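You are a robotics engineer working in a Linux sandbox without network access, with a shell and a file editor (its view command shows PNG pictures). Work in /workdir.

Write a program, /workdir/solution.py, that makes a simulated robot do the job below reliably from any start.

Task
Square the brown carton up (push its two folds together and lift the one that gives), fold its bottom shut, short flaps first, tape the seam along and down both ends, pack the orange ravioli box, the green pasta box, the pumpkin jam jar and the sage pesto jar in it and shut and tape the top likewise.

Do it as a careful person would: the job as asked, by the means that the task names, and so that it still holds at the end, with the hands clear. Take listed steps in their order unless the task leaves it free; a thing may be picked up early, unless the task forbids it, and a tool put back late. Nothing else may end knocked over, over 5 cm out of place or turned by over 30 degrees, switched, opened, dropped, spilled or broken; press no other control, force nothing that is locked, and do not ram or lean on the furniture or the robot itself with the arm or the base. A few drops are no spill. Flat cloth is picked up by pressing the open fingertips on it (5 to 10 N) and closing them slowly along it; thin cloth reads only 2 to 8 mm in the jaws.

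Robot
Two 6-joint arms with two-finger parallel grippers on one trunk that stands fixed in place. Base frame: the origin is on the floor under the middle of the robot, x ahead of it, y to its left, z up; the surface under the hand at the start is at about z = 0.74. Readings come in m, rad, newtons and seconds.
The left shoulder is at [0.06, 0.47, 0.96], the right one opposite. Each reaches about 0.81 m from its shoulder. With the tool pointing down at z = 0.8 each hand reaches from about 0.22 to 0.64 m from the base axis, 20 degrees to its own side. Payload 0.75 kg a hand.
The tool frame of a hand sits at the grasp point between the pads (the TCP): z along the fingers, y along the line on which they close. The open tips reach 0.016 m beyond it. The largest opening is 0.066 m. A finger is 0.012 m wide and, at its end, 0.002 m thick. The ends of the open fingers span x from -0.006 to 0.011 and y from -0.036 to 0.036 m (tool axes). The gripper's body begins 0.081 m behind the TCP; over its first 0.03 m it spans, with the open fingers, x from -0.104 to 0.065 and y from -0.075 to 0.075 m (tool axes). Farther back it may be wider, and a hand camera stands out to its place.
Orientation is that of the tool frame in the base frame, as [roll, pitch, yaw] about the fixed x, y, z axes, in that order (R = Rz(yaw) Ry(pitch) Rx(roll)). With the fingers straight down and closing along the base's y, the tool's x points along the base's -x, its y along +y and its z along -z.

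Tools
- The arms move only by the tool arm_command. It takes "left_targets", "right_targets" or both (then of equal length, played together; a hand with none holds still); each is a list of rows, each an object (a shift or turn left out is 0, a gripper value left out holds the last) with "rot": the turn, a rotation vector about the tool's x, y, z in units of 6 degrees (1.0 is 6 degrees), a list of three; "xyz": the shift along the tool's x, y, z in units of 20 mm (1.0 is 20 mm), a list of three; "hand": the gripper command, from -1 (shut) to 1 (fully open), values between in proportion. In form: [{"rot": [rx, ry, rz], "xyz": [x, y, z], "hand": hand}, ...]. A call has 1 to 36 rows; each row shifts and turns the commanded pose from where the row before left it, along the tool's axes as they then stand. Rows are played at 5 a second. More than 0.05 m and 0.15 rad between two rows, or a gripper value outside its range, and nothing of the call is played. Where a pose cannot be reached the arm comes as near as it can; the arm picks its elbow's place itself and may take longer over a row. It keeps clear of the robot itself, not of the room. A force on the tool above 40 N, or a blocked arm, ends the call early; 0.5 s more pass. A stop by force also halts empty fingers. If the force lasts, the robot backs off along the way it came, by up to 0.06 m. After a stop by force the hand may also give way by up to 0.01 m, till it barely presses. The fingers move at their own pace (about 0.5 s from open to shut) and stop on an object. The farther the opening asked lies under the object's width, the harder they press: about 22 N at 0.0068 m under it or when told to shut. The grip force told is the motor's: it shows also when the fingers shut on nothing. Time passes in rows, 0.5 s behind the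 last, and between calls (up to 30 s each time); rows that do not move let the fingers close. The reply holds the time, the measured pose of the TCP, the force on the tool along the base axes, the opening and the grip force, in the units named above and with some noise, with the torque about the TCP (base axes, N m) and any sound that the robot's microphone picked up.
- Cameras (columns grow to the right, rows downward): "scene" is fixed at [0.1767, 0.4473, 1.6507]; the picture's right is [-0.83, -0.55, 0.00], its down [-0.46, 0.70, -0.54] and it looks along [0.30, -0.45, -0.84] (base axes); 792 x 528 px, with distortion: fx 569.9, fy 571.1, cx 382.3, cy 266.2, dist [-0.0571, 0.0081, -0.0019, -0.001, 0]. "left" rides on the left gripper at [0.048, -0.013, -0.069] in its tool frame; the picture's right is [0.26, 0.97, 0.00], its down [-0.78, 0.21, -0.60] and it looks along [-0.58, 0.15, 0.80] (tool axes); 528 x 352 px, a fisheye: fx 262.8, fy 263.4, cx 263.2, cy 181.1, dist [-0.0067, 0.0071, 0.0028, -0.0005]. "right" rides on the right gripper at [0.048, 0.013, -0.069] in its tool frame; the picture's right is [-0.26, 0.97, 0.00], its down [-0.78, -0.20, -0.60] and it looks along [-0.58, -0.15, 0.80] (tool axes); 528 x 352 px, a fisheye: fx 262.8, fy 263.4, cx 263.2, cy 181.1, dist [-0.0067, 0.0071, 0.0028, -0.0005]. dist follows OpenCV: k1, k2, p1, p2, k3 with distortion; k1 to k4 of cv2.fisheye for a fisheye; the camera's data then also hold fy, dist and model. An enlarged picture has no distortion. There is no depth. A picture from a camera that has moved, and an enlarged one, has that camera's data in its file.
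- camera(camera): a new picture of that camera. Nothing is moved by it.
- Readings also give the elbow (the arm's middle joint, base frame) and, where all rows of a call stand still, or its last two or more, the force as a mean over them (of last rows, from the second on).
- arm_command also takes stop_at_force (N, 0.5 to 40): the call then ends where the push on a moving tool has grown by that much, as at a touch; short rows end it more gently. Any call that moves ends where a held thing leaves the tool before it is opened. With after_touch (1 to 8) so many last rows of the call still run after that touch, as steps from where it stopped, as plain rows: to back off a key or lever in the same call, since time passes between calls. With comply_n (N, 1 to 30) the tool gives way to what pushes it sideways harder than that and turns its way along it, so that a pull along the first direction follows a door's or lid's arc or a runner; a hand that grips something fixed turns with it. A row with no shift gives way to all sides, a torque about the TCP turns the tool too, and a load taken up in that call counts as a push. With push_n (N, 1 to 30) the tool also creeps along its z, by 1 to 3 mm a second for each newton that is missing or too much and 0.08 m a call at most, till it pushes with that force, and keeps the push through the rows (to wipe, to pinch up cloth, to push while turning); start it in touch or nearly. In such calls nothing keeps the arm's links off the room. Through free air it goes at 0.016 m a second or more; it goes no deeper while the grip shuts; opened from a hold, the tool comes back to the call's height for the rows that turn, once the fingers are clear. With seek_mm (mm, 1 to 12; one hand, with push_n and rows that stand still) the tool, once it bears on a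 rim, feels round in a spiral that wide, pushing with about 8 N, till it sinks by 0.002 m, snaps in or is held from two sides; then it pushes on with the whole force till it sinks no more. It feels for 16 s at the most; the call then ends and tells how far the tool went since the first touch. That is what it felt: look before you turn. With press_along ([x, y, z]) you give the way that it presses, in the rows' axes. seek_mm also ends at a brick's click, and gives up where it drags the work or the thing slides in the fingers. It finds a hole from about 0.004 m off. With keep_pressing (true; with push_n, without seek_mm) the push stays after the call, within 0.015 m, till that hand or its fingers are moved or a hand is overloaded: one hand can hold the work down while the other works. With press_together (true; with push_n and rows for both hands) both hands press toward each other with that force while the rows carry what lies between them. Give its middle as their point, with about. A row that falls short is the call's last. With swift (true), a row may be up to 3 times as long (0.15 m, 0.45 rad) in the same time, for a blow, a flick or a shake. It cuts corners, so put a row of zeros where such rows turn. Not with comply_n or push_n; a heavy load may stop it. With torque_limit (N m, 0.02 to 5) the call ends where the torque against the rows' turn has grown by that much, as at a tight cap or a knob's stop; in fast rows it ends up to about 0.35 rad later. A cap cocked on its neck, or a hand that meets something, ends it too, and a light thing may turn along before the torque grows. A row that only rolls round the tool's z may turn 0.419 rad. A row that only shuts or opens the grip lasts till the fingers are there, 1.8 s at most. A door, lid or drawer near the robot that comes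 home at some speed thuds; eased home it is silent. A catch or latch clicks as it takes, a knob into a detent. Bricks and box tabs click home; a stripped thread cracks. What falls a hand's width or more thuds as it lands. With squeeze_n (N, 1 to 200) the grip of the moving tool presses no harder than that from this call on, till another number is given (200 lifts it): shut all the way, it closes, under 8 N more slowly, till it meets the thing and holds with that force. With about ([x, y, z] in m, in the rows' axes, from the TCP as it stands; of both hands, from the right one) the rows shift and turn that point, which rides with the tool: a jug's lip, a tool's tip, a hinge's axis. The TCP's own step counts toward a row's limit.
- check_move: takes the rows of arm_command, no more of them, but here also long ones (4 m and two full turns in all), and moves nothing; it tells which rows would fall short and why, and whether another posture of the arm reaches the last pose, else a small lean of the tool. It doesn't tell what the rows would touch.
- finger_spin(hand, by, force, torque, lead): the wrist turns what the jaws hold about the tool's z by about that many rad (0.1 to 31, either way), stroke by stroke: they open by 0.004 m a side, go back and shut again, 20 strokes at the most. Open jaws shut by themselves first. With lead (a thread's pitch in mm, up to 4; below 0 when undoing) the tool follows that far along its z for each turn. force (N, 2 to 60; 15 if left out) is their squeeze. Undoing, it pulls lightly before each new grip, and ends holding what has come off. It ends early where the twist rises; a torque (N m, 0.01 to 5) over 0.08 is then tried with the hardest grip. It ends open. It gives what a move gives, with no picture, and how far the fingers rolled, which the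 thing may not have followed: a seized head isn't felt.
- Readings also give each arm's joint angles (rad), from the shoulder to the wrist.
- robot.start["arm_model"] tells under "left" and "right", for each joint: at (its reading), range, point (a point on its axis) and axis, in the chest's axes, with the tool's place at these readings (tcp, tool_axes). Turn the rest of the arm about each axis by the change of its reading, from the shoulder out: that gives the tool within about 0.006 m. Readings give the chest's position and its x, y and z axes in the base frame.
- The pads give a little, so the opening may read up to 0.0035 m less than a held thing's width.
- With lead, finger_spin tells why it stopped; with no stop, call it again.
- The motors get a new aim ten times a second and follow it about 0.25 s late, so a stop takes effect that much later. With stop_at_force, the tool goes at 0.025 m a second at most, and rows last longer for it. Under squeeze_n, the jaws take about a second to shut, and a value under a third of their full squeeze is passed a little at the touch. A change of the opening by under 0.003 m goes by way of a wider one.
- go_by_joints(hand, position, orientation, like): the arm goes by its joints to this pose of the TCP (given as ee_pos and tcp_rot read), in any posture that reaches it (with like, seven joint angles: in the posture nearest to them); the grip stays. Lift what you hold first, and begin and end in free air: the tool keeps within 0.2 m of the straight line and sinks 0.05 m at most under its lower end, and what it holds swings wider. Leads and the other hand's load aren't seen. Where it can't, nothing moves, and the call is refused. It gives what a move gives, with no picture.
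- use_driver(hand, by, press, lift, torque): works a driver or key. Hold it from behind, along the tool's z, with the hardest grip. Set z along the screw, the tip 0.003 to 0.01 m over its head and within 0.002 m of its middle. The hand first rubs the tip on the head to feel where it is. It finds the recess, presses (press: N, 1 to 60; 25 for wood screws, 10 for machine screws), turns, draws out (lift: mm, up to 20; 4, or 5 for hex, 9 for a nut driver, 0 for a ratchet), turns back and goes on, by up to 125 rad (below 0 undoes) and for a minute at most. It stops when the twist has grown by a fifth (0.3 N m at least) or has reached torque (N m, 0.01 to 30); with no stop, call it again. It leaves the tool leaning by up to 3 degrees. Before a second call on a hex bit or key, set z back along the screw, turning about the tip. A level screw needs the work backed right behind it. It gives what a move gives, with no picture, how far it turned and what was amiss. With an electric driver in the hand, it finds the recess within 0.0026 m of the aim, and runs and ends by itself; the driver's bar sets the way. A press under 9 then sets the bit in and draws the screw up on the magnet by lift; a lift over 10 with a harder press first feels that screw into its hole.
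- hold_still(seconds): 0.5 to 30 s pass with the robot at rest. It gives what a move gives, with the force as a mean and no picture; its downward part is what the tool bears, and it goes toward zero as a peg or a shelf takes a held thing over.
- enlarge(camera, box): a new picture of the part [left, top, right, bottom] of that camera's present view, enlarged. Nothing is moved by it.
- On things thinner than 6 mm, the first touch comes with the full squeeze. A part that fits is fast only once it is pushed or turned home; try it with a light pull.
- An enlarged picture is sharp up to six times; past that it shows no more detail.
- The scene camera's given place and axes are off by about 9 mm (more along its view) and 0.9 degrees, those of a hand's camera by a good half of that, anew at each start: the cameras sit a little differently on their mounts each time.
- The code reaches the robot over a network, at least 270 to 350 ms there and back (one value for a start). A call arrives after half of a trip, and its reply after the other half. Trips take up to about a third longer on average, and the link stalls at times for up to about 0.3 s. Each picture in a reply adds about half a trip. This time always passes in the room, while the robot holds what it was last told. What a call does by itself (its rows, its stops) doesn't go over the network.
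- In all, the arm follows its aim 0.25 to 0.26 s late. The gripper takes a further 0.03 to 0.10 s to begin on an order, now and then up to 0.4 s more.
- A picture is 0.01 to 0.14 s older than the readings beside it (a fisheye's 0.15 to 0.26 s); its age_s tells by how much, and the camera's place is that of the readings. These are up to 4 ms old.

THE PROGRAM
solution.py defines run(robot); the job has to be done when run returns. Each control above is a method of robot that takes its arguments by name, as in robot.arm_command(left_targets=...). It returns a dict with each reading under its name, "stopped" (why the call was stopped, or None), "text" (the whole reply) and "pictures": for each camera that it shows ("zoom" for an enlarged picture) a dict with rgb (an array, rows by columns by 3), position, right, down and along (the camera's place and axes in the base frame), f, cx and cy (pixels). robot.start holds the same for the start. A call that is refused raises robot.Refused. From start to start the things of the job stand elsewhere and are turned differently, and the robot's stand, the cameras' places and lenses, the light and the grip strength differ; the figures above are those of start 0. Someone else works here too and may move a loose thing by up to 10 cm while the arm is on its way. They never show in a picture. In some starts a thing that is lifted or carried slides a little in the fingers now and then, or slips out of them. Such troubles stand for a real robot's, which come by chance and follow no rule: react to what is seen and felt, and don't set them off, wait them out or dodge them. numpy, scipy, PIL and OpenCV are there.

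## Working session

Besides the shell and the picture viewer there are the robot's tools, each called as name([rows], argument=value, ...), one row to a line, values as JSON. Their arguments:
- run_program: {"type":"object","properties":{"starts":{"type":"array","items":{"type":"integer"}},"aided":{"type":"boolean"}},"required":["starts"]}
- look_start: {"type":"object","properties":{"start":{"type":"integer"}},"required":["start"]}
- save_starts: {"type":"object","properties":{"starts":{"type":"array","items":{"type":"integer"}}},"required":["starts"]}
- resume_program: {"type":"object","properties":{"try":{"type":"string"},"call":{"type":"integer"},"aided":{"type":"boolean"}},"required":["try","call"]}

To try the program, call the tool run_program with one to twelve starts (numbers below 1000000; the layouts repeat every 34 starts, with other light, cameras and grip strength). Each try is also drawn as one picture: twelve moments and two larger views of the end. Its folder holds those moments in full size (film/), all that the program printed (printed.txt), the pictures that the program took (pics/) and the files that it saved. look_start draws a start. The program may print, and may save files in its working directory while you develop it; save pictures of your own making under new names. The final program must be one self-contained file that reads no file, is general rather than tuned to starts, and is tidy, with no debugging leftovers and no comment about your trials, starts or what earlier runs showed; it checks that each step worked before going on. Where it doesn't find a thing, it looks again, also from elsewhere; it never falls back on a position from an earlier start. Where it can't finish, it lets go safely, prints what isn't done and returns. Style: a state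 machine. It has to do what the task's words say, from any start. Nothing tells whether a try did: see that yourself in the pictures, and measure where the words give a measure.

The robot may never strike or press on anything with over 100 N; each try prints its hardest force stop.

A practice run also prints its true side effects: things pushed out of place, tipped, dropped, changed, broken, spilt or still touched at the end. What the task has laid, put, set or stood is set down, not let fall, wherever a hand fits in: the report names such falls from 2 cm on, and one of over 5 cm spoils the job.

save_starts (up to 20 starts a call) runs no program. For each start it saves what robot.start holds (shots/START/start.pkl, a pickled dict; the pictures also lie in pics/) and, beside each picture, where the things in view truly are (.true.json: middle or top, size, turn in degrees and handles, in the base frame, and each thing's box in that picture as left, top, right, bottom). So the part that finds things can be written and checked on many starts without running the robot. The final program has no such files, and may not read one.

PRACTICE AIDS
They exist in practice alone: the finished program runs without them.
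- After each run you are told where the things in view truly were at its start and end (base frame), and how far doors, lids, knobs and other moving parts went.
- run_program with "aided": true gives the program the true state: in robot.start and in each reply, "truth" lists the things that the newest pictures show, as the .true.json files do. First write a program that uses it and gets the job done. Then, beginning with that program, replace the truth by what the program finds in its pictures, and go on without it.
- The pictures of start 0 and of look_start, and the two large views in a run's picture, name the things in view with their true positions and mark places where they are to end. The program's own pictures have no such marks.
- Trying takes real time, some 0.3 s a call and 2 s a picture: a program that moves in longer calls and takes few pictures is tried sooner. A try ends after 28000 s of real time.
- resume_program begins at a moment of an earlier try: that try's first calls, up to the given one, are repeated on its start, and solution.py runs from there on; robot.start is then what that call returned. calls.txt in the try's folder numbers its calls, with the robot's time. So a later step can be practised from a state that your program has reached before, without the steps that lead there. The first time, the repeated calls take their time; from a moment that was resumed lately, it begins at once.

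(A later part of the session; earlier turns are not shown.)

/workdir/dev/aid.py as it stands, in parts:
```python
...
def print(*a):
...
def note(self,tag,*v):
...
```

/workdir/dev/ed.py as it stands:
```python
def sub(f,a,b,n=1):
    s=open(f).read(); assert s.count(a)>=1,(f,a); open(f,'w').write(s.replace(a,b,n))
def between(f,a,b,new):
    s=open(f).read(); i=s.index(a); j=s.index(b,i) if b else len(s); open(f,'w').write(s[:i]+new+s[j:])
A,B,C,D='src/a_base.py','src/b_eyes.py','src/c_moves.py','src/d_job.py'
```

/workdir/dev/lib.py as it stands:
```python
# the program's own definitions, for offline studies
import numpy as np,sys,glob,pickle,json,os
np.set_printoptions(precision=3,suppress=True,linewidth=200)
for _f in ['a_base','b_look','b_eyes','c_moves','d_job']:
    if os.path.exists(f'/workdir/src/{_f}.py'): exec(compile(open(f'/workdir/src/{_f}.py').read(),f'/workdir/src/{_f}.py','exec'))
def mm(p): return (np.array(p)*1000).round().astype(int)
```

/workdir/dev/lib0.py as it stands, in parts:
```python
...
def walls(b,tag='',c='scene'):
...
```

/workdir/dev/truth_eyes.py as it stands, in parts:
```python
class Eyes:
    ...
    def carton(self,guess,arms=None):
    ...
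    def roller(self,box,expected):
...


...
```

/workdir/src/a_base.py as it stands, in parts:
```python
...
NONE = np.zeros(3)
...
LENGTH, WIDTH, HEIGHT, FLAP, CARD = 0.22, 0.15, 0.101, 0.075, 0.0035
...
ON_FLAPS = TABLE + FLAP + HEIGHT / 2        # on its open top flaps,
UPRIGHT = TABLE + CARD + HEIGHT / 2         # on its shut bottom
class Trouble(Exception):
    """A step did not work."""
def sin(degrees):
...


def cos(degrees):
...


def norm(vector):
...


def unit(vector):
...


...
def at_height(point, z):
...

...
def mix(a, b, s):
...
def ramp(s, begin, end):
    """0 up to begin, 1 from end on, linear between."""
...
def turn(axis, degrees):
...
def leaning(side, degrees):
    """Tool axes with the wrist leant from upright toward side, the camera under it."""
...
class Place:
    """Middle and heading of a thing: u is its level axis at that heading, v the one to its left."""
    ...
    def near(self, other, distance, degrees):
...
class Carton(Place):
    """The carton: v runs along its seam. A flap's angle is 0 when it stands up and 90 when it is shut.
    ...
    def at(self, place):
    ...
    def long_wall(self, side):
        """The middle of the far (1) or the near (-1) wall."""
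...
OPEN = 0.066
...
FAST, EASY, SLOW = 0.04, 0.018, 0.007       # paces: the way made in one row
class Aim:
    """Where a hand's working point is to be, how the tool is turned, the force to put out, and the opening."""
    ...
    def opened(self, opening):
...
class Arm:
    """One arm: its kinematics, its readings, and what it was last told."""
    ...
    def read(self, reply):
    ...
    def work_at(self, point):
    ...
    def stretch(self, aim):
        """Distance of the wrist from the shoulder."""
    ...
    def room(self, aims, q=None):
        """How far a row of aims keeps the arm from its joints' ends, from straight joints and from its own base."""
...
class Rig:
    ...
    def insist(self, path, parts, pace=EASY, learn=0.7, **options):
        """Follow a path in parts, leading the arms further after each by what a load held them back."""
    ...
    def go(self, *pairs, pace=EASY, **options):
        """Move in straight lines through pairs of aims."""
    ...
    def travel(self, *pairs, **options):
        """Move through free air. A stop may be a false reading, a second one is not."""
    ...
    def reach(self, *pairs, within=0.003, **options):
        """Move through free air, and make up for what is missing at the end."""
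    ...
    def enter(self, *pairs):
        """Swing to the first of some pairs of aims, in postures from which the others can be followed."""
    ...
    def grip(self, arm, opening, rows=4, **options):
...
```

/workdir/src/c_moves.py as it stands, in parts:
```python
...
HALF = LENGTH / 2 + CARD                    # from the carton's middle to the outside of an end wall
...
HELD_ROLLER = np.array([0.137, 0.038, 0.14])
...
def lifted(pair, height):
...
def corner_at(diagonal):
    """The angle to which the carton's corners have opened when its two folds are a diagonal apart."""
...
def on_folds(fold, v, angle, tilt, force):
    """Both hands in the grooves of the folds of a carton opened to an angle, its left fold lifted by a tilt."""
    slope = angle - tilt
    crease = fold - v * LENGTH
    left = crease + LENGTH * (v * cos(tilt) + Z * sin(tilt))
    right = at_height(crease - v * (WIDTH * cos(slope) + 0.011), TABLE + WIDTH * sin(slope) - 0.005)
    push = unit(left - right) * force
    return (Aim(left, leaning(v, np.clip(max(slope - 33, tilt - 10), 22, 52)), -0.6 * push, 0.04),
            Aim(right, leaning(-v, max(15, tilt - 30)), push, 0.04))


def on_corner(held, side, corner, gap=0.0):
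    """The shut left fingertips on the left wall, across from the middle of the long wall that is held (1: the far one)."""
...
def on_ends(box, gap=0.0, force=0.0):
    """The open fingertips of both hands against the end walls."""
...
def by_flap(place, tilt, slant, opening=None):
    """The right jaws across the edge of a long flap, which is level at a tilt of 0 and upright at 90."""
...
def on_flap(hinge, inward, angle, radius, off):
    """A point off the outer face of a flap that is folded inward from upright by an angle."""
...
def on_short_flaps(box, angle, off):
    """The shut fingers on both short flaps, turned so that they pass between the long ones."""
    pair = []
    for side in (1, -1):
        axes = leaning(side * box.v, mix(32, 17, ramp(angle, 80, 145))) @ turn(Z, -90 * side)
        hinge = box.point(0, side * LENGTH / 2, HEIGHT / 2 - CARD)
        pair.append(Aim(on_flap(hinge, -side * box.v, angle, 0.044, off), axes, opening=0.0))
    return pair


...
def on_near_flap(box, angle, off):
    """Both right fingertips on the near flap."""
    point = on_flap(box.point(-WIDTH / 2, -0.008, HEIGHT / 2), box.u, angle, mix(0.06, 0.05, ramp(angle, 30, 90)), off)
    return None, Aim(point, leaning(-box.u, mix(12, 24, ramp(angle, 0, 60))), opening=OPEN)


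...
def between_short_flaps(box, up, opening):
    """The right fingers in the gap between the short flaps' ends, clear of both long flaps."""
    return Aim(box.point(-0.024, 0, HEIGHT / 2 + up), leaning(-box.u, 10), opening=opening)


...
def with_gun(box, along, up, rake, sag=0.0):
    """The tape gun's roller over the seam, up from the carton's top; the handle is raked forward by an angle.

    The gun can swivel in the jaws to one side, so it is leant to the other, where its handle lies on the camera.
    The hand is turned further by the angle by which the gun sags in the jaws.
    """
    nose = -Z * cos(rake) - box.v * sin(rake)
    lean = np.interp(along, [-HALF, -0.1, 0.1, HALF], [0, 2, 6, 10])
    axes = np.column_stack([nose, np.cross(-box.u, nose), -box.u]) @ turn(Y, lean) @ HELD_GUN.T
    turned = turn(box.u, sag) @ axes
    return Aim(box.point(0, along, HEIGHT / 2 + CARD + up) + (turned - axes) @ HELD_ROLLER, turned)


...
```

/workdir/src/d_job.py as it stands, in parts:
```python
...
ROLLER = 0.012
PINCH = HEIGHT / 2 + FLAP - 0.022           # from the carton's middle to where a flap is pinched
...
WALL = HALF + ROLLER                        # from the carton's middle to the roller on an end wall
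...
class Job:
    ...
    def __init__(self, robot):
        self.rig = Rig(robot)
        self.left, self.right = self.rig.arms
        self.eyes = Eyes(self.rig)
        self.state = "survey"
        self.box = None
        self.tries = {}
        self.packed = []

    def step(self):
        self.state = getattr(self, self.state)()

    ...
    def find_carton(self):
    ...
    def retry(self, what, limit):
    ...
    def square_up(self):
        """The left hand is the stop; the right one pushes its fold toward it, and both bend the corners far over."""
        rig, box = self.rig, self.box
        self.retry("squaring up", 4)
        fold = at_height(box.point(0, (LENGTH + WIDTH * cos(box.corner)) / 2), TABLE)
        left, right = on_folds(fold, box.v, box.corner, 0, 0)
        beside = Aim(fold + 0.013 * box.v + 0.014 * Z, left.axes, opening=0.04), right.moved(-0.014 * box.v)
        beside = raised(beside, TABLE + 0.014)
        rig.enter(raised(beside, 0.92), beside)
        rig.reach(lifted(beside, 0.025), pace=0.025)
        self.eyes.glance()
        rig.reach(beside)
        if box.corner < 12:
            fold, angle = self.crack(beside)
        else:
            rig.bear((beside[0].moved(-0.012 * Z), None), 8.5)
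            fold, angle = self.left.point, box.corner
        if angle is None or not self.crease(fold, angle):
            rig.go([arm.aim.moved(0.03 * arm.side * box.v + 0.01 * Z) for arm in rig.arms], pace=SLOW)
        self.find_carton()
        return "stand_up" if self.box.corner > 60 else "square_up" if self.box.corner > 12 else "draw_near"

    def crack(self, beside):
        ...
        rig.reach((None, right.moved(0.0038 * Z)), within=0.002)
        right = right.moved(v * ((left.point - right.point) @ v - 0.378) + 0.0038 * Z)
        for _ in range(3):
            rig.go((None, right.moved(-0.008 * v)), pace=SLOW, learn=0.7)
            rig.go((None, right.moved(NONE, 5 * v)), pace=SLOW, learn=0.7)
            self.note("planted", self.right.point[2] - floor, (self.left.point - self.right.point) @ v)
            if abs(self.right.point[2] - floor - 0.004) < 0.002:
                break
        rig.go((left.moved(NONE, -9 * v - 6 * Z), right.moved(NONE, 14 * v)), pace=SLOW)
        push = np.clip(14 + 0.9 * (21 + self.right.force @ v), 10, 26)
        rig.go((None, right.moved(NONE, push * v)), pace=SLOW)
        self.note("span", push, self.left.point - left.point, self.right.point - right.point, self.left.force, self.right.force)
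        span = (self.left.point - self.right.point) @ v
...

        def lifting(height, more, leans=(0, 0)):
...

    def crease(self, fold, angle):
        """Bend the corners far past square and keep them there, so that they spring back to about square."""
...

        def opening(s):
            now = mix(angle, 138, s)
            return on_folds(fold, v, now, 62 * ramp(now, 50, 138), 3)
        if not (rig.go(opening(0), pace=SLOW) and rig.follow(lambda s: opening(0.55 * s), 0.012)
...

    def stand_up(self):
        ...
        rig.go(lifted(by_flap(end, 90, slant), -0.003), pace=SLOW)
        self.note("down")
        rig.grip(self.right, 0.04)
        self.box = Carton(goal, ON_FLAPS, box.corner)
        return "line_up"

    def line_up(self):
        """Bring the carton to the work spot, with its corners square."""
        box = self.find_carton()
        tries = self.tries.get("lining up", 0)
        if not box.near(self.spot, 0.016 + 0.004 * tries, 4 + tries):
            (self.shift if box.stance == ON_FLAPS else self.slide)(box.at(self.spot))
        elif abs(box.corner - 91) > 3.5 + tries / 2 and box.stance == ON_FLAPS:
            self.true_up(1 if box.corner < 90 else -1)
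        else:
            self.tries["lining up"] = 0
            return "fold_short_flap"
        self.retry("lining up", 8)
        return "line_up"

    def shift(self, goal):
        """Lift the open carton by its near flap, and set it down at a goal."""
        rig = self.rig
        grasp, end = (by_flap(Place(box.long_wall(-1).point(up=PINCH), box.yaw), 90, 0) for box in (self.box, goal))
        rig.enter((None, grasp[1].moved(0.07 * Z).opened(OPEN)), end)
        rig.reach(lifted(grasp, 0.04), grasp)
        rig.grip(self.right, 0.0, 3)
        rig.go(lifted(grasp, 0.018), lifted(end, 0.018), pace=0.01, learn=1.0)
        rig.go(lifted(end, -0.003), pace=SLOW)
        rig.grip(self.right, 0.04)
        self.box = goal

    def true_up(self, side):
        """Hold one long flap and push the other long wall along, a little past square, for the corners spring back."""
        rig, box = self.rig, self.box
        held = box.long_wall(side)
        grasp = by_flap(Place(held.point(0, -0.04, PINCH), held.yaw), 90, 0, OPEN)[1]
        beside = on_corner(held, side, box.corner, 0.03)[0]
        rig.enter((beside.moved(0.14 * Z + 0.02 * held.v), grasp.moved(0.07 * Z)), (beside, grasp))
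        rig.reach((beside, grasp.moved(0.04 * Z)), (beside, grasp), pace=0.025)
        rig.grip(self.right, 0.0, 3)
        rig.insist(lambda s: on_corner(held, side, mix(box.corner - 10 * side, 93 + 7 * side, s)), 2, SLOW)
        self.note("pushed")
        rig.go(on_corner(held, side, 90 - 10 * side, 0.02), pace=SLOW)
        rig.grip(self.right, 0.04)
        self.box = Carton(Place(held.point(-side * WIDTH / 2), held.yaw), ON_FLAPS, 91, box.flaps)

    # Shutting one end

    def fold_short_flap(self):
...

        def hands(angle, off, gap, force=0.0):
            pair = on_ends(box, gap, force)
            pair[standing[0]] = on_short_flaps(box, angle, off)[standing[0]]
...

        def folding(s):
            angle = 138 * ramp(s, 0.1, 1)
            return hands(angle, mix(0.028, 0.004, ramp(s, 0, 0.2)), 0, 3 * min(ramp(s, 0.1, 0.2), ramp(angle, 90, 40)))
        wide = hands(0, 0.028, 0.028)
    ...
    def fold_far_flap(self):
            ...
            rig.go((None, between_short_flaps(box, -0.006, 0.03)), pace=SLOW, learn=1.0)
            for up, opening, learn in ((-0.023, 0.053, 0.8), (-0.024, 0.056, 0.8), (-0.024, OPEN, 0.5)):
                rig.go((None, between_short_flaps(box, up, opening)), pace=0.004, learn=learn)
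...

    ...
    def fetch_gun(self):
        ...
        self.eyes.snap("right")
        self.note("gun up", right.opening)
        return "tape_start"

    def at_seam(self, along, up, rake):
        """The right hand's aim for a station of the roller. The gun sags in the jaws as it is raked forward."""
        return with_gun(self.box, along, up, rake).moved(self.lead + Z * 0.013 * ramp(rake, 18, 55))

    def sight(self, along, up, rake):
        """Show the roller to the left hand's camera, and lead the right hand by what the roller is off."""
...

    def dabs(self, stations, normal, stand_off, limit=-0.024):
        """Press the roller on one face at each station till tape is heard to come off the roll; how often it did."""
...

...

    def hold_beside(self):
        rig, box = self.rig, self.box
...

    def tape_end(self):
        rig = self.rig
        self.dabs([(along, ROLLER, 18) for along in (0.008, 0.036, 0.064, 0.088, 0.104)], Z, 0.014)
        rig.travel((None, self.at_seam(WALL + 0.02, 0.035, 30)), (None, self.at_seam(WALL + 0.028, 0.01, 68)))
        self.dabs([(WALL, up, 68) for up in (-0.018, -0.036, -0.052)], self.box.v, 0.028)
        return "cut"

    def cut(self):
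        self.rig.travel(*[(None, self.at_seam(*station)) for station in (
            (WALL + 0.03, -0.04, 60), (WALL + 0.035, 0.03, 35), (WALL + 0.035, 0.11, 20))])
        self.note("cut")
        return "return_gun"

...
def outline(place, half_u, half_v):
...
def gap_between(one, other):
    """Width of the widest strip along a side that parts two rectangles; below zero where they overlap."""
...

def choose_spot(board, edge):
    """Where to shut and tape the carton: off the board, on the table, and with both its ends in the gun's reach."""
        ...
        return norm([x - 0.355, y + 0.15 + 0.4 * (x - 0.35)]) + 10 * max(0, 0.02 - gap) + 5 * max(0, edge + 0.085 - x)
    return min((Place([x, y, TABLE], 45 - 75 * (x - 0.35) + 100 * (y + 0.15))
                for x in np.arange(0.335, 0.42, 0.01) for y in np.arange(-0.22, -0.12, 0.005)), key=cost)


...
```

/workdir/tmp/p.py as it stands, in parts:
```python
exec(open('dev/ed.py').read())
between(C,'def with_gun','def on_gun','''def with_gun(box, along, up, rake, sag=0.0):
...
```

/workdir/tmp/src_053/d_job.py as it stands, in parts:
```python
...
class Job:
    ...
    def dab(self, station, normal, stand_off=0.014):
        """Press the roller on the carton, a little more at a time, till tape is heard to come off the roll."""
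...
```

```bash
cd /workdir && cp -r src tmp/src_058 && cat > tmp/e59.py <<'EOF'
exec(open('dev/ed.py').read())
sub(C,"turned = turn(box.u, sag) @ axes","turned = turn(box.u, -sag) @ axes")
sub(C,"    left = crease + LENGTH * (v * cos(tilt) + Z * sin(tilt))\n","    left = crease + LENGTH * (v * cos(tilt) + Z * sin(tilt)) - Z * 0.008 * ramp(tilt, 0, 10)\n")
sub(C,"TABLE + WIDTH * sin(slope) - 0.005)","TABLE + WIDTH * sin(slope) - mix(0.005, 0.012, ramp(angle, 45, 65)))")
sub(C,"on_flap(hinge, -side * box.v, angle, 0.044, off), axes, opening=0.0))","on_flap(hinge, -side * box.v, angle, radius, off), axes, opening=0.0))")
sub(C,'''    """The shut fingers on both short flaps, turned so that they pass between the long ones."""
    pair = []
''','''    """The shut fingers on both short flaps, turned so that they pass between the long ones."""
    pair, radius = [], np.interp(angle, [55, 90, 138], [0.044, 0.035, 0.046])
''')
sub(C,"box.point(-WIDTH / 2, -0.008, HEIGHT / 2), box.u","box.point(-WIDTH / 2, 0.03, HEIGHT / 2), box.u")
sub(C,"leaning(-box.u, mix(12, 24, ramp(angle, 0, 60))), opening=OPEN)","leaning(-box.u, mix(22, 38, ramp(angle, 0, 60))), opening=OPEN)")
sub(C,"Aim(box.point(-0.024, 0, HEIGHT / 2 + up), leaning(-box.u, 10), opening=opening)","Aim(box.point(-0.034, 0, HEIGHT / 2 + up), leaning(-box.u, 0), opening=opening)")
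sub(D,"((-0.023, 0.053, 0.8), (-0.024, 0.056, 0.8), (-0.024, OPEN, 0.5))","((-0.016, 0.05, 0.8), (-0.017, 0.056, 0.8), (-0.017, OPEN, 0.5))")
sub(D,'self.retry("squaring up", 4)','self.retry("squaring up", 10)')
between(D,"        rig.go((left.moved(NONE, -9 * v - 6 * Z)","    def crease(",'''        rig.go((left.moved(NONE, -6 * v - 9 * Z), right.moved(NONE, 14 * v)), pace=SLOW)
        push = np.clip(14 + 0.9 * (21 + self.right.force @ v), 10, 26)
        rig.go((None, right.moved(NONE, push * v)), pace=SLOW)
        self.note("span", push, self.left.point - left.point, self.right.point - right.point, self.left.force, self.right.force)
        span = (self.left.point - self.right.point) @ v
        right = right.moved(v * ((self.right.point - right.point) @ v))

        def lifting(height, more=0):
            point = right.point + Z * height + v * (span - np.sqrt(span ** 2 - height ** 2))
            return None, Aim(point, right.axes, (push + more) * unit(left.point - point))
        if self.left.point[2] < left.point[2] + 0.002 and rig.go(*map(lifting, (0.03, 0.06, 0.095)), pace=0.004):
            given = span - norm(self.left.point - self.right.point)
            self.note("given", given, self.right.point[2] - floor, self.left.force, self.right.force)
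            if given > 0.009 and self.left.point[2] < left.point[2] + 0.006:
                if given < 0.022:
                    rig.go(lifting(0.1, 8), pace=0.004)
                    given = span - norm(self.left.point - self.right.point)
                    self.note("given", given)
                return at_height(self.left.point, left.point[2] + 0.001), corner_at(LENGTH + WIDTH - given)
            rig.go((left, lifting(0.05, -8)[1]), pace=SLOW)
        rig.go(*[(left, lifting(0.005, more)[1]) for more in (-10, -push - 10)], pace=SLOW)
        return None, None

''')
sub(D,"return on_folds(fold, v, now, 62 * ramp(now, 50, 138), 3)","return on_folds(fold, v, now, 62 * ramp(now, 58, 138), mix(5, 3, ramp(now, 70, 100)))")
between(D,"    def line_up(self):","    # Shutting one end",'''    def line_up(self):
        """Bring the carton to the work spot, with its corners square."""
        box = self.find_carton()
        for tries in range(9):
            if not (box.near(self.spot, 0.028 + 0.002 * tries, 7) and gun_stretch(box) < 0.574 + 0.0015 * tries
                    and gap_between(outline(box, WIDTH / 2 + CARD, HALF), outline(self.board, 0.1, 0.15)) > 0.008):
                (self.shift if box.stance == ON_FLAPS else self.slide)(box.at(self.spot))
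            elif abs(box.corner - 91) > 3 + tries / 3 and box.stance == ON_FLAPS:
                self.true_up(1 if box.corner < 90 else -1)
            else:
                return "fold_short_flap"
            box = self.box
        raise Trouble("the carton does not line up")

    def by_long_flap(self, wall, along=0.0):
        """The right jaws on an upright long flap, turned back by what they were seen to twist the carton."""
        return by_flap(Place(wall.point(0, along, PINCH), wall.yaw - self.twist), 90, 0)[1]

    def shift(self, goal):
        """Lift the open carton by its near flap, and set it down at a goal."""
        rig = self.rig
        grasp, end = ((None, self.by_long_flap(box.long_wall(-1))) for box in (self.box, goal))
        rig.enter((None, grasp[1].moved(0.07 * Z).opened(OPEN)), end)
        rig.reach(lifted(grasp, 0.04), grasp)
        rig.grip(self.right, 0.0, 3)
        rig.go(lifted(grasp, 0.018), lifted(end, 0.018), pace=0.01, learn=1.0)
        rig.go(lifted(end, -0.003), pace=SLOW)
        rig.grip(self.right, 0.04)
        self.box = goal
        self.twist = np.clip(self.twist + self.find_carton().yaw - goal.yaw, -9, 9)

    def true_up(self, side):
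        """Hold one long flap and push the other long wall along, a little past square, for the corners spring back."""
        rig, box = self.rig, self.box
        held = box.long_wall(side)
        grasp = self.by_long_flap(held, -0.04).opened(OPEN)
        beside = on_corner(held, side, box.corner, 0.03)[0]
        rig.enter((beside.moved(0.14 * Z + 0.02 * held.v), grasp.moved(0.07 * Z)), (beside, grasp))
        rig.reach((beside, grasp.moved(0.04 * Z)), (beside, grasp), pace=0.025)
        rig.grip(self.right, 0.0, 3)
        rig.insist(lambda s: on_corner(held, side, mix(box.corner - 10 * side, 91 + self.spring[side] * side, s)), 2, SLOW)
        self.note("pushed")
        rig.go(on_corner(held, side, 90 - 10 * side, 0.02), pace=SLOW)
        rig.grip(self.right, 0.04)
        self.box = Carton(Place(held.point(-side * WIDTH / 2), held.yaw), ON_FLAPS, 91, box.flaps)
        self.spring[side] = np.clip(self.spring[side] + side * (91 - self.find_carton().corner), -3, 15)

''')
sub(D,"        self.packed = []\n","        self.packed = []\n        self.twist = 0.0                    # by how much the right jaws turn a flap that they grip\n        self.spring = {1: 4.0, -1: 4.0}     # by how much the corners spring back, either way\n")
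sub(D,'''        def hands(angle, off, gap, force=0.0):
            pair = on_ends(box, gap, force)''','''        def hands(angle, off, gap):
            pair = on_ends(box, gap)''')
sub(D,"mix(0.028, 0.004, ramp(s, 0, 0.2)), 0, 3 * min(ramp(s, 0.1, 0.2), ramp(angle, 90, 40)))","mix(0.028, 0.004, ramp(s, 0, 0.2)), 0)")
sub(D,'''        self.note("gun up", right.opening)
''','''        self.note("gun up", right.opening)
        self.hanging = right.opening
''')
between(D,"    def at_seam(self","    def sight(",'''    def at_seam(self, along, up, rake):
        """The right hand's aim for a station of the roller."""
        return with_gun(self.box, along, up, rake, self.sag * ramp(rake, 18, 55)).moved(self.lead)

''')
between(D,"    def dabs(","    def hold_beside(",'''    def dab(self, aim, normal, first, limit):
        """Press the roller on till tape is heard to come off the roll; how far off the face that was, or None."""
        rig, heard, opening = self.rig, self.rig.sounds.count("rip"), self.right.opening
        for off in np.arange(first, limit, -0.003):
            moved = rig.go((None, aim.moved(normal * off)), pace=SLOW)
            if rig.sounds.count("rip") > heard:
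                return off
            if not moved or abs(self.right.opening - opening) > 0.0017:
                break
        self.note("miss", off, self.right.opening - opening)
        return None

    def dabs(self, stations, normal, stand_off, limit=-0.027):
        """Dab the tape on one face at each station, beside it if it does not stick there; how often it stuck."""
        rig, first, count, search = self.rig, stand_off - 0.004, 0, [0, 0.016, -0.016]
        for station in stations:
            for aside in search:
                aim = self.at_seam(*station).moved(aside * self.box.u)
                rig.reach((None, aim.moved(normal * stand_off)), within=0.005)
                off = self.dab(aim, normal, first, limit)
                self.note(str([round(x * 1000) if abs(x) < 1 else round(x) for x in station]) + f" {int(off is not None)}{'SNAP' * rig.sounds.count('snap')}", off or 0, aside)
                if off is not None:
                    count, first, limit, stand_off = count + 1, off + 0.006, off - 0.012, off + 0.022
                rig.go((None, aim.moved(normal * stand_off)), pace=0.01)
                if off is not None:
                    self.lead = self.lead + aside * self.box.u
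                    break
            search = [0] if count else search
        return count

    def tape_start(self):
        rig, box = self.rig, self.box
        self.lead, self.sag = NONE, 0.0
        self.right.work_at(HELD_ROLLER)
        rig.enter(*[(None, self.at_seam(*station)) for station in (
            (-WALL - 0.04, 0.08, 0), (-WALL, -0.05, -55), (0, 0, 18), (WALL, 0, 68))])
        rig.travel((None, self.at_seam(-WALL - 0.02, 0.05, -55)))
        self.sight(-WALL - 0.02, 0.035, -55)
        rig.travel((None, self.at_seam(-WALL - 0.03, 0.02, -55)))
        rig.sounds = ""
        if not self.dabs([(-WALL, up, -55) for up in (-0.04, -0.024, -0.008)], -box.v, 0.028, -0.033):
            raise Trouble("no tape sticks to the first end wall")
        rig.travel((None, self.at_seam(-WALL - 0.014, -0.008, -10)), (None, self.at_seam(-WALL - 0.012, 0.035, 0)))
        self.sight(-0.1, 0.036, 18)
        self.dabs([(along, ROLLER, 18) for along in (-0.094, -0.068)], Z, 0.018)
        self.sight(-0.042, 0.03, 18)
        if not self.dabs([(along, ROLLER, 18) for along in (-0.042, -0.016)], Z, 0.014):
            raise Trouble("no tape sticks to the flaps")
        self.sight(-0.016, 0.03, 18)
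        return "hold_beside"

''')
between(D,"    def tape_end(self):","    def cut(self):",'''    def tape_end(self):
        rig = self.rig
        self.dabs([(along, ROLLER, 18) for along in (0.012, 0.04, 0.068, 0.092, 0.11)], Z, 0.014)
        rig.travel((None, self.at_seam(WALL + 0.03, 0.04, 30)))
        for _ in range(2):
            rig.reach((None, self.at_seam(WALL + 0.04, 0.012, 68)), within=0.005)
            self.sag = np.clip(4700 * (self.right.opening - self.hanging), 0, 14)
            self.note("sag", self.sag * 0.001)
        self.dabs([(WALL, up, 68) for up in (-0.016, -0.034, -0.05)], self.box.v, 0.036)
        return "cut"

''')
sub(D,"(WALL + 0.03, -0.04, 60), (WALL + 0.035, 0.03, 35), (WALL + 0.035, 0.11, 20))])","(WALL + 0.04, -0.04, 60), (WALL + 0.045, 0.03, 35), (WALL + 0.045, 0.11, 20))])")
sub(D,"45 - 75 * (x - 0.35) + 100 * (y + 0.15))","42.5 - 75 * (x - 0.35) + 100 * (y + 0.15))")
sub(D,'''def choose_spot(board, edge):''','''def gun_stretch(box):
    """How far the right arm has to stretch to tape both end walls."""
    arm = Arm("right")
    arm.work = HELD_ROLLER
    return max(arm.stretch(with_gun(box, *station)) for station in ((-WALL, -0.04, -55), (WALL, -0.05, 68)))


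def choose_spot(board, edge):''')
sub(D,"        self.note(\"down\")\n        rig.grip(self.right, 0.04)\n        self.box = Carton(goal, ON_FLAPS, box.corner)\n","        self.note(\"down\")\n        rig.grip(self.right, 0.04)\n        self.box = Carton(goal, ON_FLAPS, box.corner)\n")
EOF
python3 tmp/e59.py && cat > tmp/t.py <<'EOF'
exec(open('dev/lib.py').read())
for st in (ON_FLAPS,UPRIGHT):
  for x,y in ((0.355,-0.15),(0.375,-0.17),(0.395,-0.17),(0.41,-0.2),(0.34,-0.13),(0.355,-0.18)):
    y0=42.5 - 75 * (x - 0.35) + 100 * (y + 0.15)
    print(st,x,y,round(y0),[round(gun_stretch(Carton(Place([x,y,0],y0+d),st))*1000) for d in (-7,-5,-3,0,3,5,7)])
EOF
python3 tmp/t.py; ./mk -t -s next_good && timeout 100 python3 dev/fake.py 0 3 | tail -30
```

```text
0.8654999999999999 0.355 -0.15 42 [551, 539, 527, 509, 518, 530, 542]
0.8654999999999999 0.375 -0.17 39 [550, 538, 526, 507, 519, 531, 543]
0.8654999999999999 0.395 -0.17 37 [557, 545, 533, 514, 529, 541, 554]
0.8654999999999999 0.41 -0.2 33 [552, 540, 528, 509, 525, 537, 549]
0.8654999999999999 0.34 -0.13 45 [555, 543, 531, 512, 520, 532, 545]
0.8654999999999999 0.355 -0.18 39 [540, 528, 516, 498, 505, 517, 529]
0.7939999999999999 0.355 -0.15 42 [548, 536, 524, 505, 511, 523, 536]
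0.7939999999999999 0.375 -0.17 39 [547, 534, 522, 503, 512, 524, 537]
0.7939999999999999 0.395 -0.17 37 [554, 542, 529, 510, 522, 535, 547]
0.7939999999999999 0.41 -0.2 33 [549, 537, 524, 505, 518, 531, 543]
0.7939999999999999 0.34 -0.13 45 [552, 540, 527, 508, 513, 526, 538]
0.7939999999999999 0.355 -0.18 39 [536, 524, 512, 494, 498, 510, 522]
FAKE 0 left flip 1016 [ 0.84  0.5   1.86 -1.07 -0.63  2.3 ]
FAKE 0 left flip 1026 [ 1.17  0.31  1.2  -0.02  1.18  0.05]
FAKE 0 done 1654 s 1039 calls == spread_flap done [1099] 1654s  lw=2 | [ 490 -212  746] -7
FAKE 3 left flip 1013 [ 0.84  0.5   1.86 -1.07 -0.63  2.3 ]
FAKE 3 left flip 1023 [ 1.17  0.31  1.2  -0.02  1.18  0.05]
FAKE 3 done 1648 s 1036 calls == spread_flap done [1096] 1648s  lw=2 | [ 380 -127  746] -1
```

```bash
cd /workdir && cat > tmp/t.py <<'EOF'
exec(open('dev/lib.py').read())
arm=Arm('right'); arm.work=HELD_ROLLER
for st in (ON_FLAPS,UPRIGHT):
  for x,y in ((0.355,-0.15),(0.395,-0.17)):
    y0=42.5 - 75 * (x - 0.35) + 100 * (y + 0.15)
    for d in (-5,0,5):
      b=Carton(Place([x,y,0],y0+d),st)
      print(round(st,2),x,y,round(y0+d),[(round(arm.stretch(with_gun(b,*s))*1000),round(arm.room([with_gun(b,*s)]),2)) for s in ((-WALL-0.028,-0.04,-55),(-WALL+0.03,-0.04,-55),(-WALL+0.03,-0.008,-55),(-WALL-0.02,0.05,-55),(0,0,18),(WALL+0.04,0.012,68,8),(WALL+0.036,-0.05,68,8),(WALL-0.02,-0.05,68,8),(WALL+0.045,0.11,20))])
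EOF
python3 tmp/t.py
```

```text
0.87 0.355 -0.15 37 [(488, np.float64(0.53)), (433, np.float64(0.75)), (440, np.float64(0.72)), (506, np.float64(0.46)), (421, np.float64(0.57)), (587, np.float64(0.13)), (575, np.float64(0.18)), (537, np.float64(0.33)), (549, np.float64(0.28))]
0.87 0.355 -0.15 42 [(521, np.float64(0.4)), (464, np.float64(0.62)), (471, np.float64(0.6)), (537, np.float64(0.33)), (414, np.float64(0.53)), (556, np.float64(0.26)), (543, np.float64(0.31)), (507, np.float64(0.45)), (531, np.float64(0.36))]
0.87 0.355 -0.15 47 [(553, np.float64(0.27)), (495, np.float64(0.5)), (501, np.float64(0.48)), (567, np.float64(0.21)), (407, np.float64(0.51)), (523, np.float64(0.39)), (511, np.float64(0.44)), (476, np.float64(0.58)), (512, np.float64(0.43))]
0.87 0.395 -0.17 32 [(498, np.float64(0.49)), (444, np.float64(0.7)), (451, np.float64(0.68)), (515, np.float64(0.42)), (431, np.float64(0.6)), (592, np.float64(0.11)), (580, np.float64(0.16)), (544, np.float64(0.31)), (555, np.float64(0.26))]
0.87 0.395 -0.17 37 [(531, np.float64(0.35)), (476, np.float64(0.58)), (482, np.float64(0.55)), (547, np.float64(0.29)), (423, np.float64(0.57)), (560, np.float64(0.24)), (548, np.float64(0.29)), (513, np.float64(0.43)), (536, np.float64(0.33))]
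0.87 0.395 -0.17 42 [(564, np.float64(0.23)), (507, np.float64(0.45)), (513, np.float64(0.43)), (578, np.float64(0.17)), (416, np.float64(0.54)), (527, np.float64(0.37)), (515, np.float64(0.42)), (481, np.float64(0.56)), (518, np.float64(0.41))]
0.79 0.355 -0.15 37 [(481, np.float64(0.52)), (425, np.float64(0.65)), (427, np.float64(0.73)), (486, np.float64(0.54)), (376, np.float64(0.57)), (578, np.float64(0.17)), (574, np.float64(0.13)), (536, np.float64(0.29)), (503, np.float64(0.47))]
0.79 0.355 -0.15 42 [(514, np.float64(0.42)), (457, np.float64(0.58)), (459, np.float64(0.64)), (518, np.float64(0.41)), (368, np.float64(0.48)), (546, np.float64(0.3)), (542, np.float64(0.26)), (505, np.float64(0.38)), (482, np.float64(0.55))]
0.79 0.355 -0.15 47 [(546, np.float64(0.3)), (488, np.float64(0.5)), (490, np.float64(0.52)), (549, np.float64(0.28)), (360, np.float64(0.4)), (513, np.float64(0.43)), (509, np.float64(0.37)), (474, np.float64(0.46)), (462, np.float64(0.63))]
0.79 0.395 -0.17 32 [(491, np.float64(0.49)), (436, np.float64(0.63)), (438, np.float64(0.7)), (496, np.float64(0.5)), (387, np.float64(0.55)), (583, np.float64(0.15)), (579, np.float64(0.1)), (542, np.float64(0.26)), (509, np.float64(0.44))]
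0.79 0.395 -0.17 37 [(525, np.float64(0.38)), (469, np.float64(0.55)), (470, np.float64(0.6)), (528, np.float64(0.37)), (378, np.float64(0.47)), (551, np.float64(0.28)), (547, np.float64(0.24)), (511, np.float64(0.36)), (489, np.float64(0.53))]
0.79 0.395 -0.17 42 [(557, np.float64(0.25)), (500, np.float64(0.46)), (502, np.float64(0.47)), (560, np.float64(0.24)), (371, np.float64(0.39)), (517, np.float64(0.41)), (513, np.float64(0.35)), (479, np.float64(0.45)), (468, np.float64(0.61))]
```

```bash
cd /workdir && cat > tmp/e59b.py <<'EOF'
exec(open('dev/ed.py').read())
sub(D,"((-WALL, -0.04, -55), (WALL, -0.05, 68)))\n\n\ndef choose_spot","((-WALL - 0.02, 0.02, -55), (WALL + 0.03, 0, 68)))\n\n\ndef choose_spot")
sub(D,"42.5 - 75 *","43.5 - 75 *")
EOF
python3 tmp/e59b.py && grep -n "def gun_stretch" -A6 src/d_job.py && ./mk -t -s next_good && timeout 100 python3 dev/fake.py 0 | tail -3
```

```text
584:def gun_stretch(box):
585-    """How far the right arm has to stretch to tape both end walls."""
586-    arm = Arm("right")
587-    arm.work = HELD_ROLLER
588-    return max(arm.stretch(with_gun(box, *station)) for station in ((-WALL - 0.02, 0.02, -55), (WALL + 0.03, 0, 68)))
589-
590-
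FAKE 0 left flip 1018 [ 0.84  0.5   1.86 -1.07 -0.63  2.3 ]
FAKE 0 left flip 1028 [ 1.17  0.31  1.2  -0.02  1.18  0.05]
FAKE 0 done 1657 s 1041 calls == spread_flap done [1101] 1657s  lw=2 | [ 490 -212  746] -7
```

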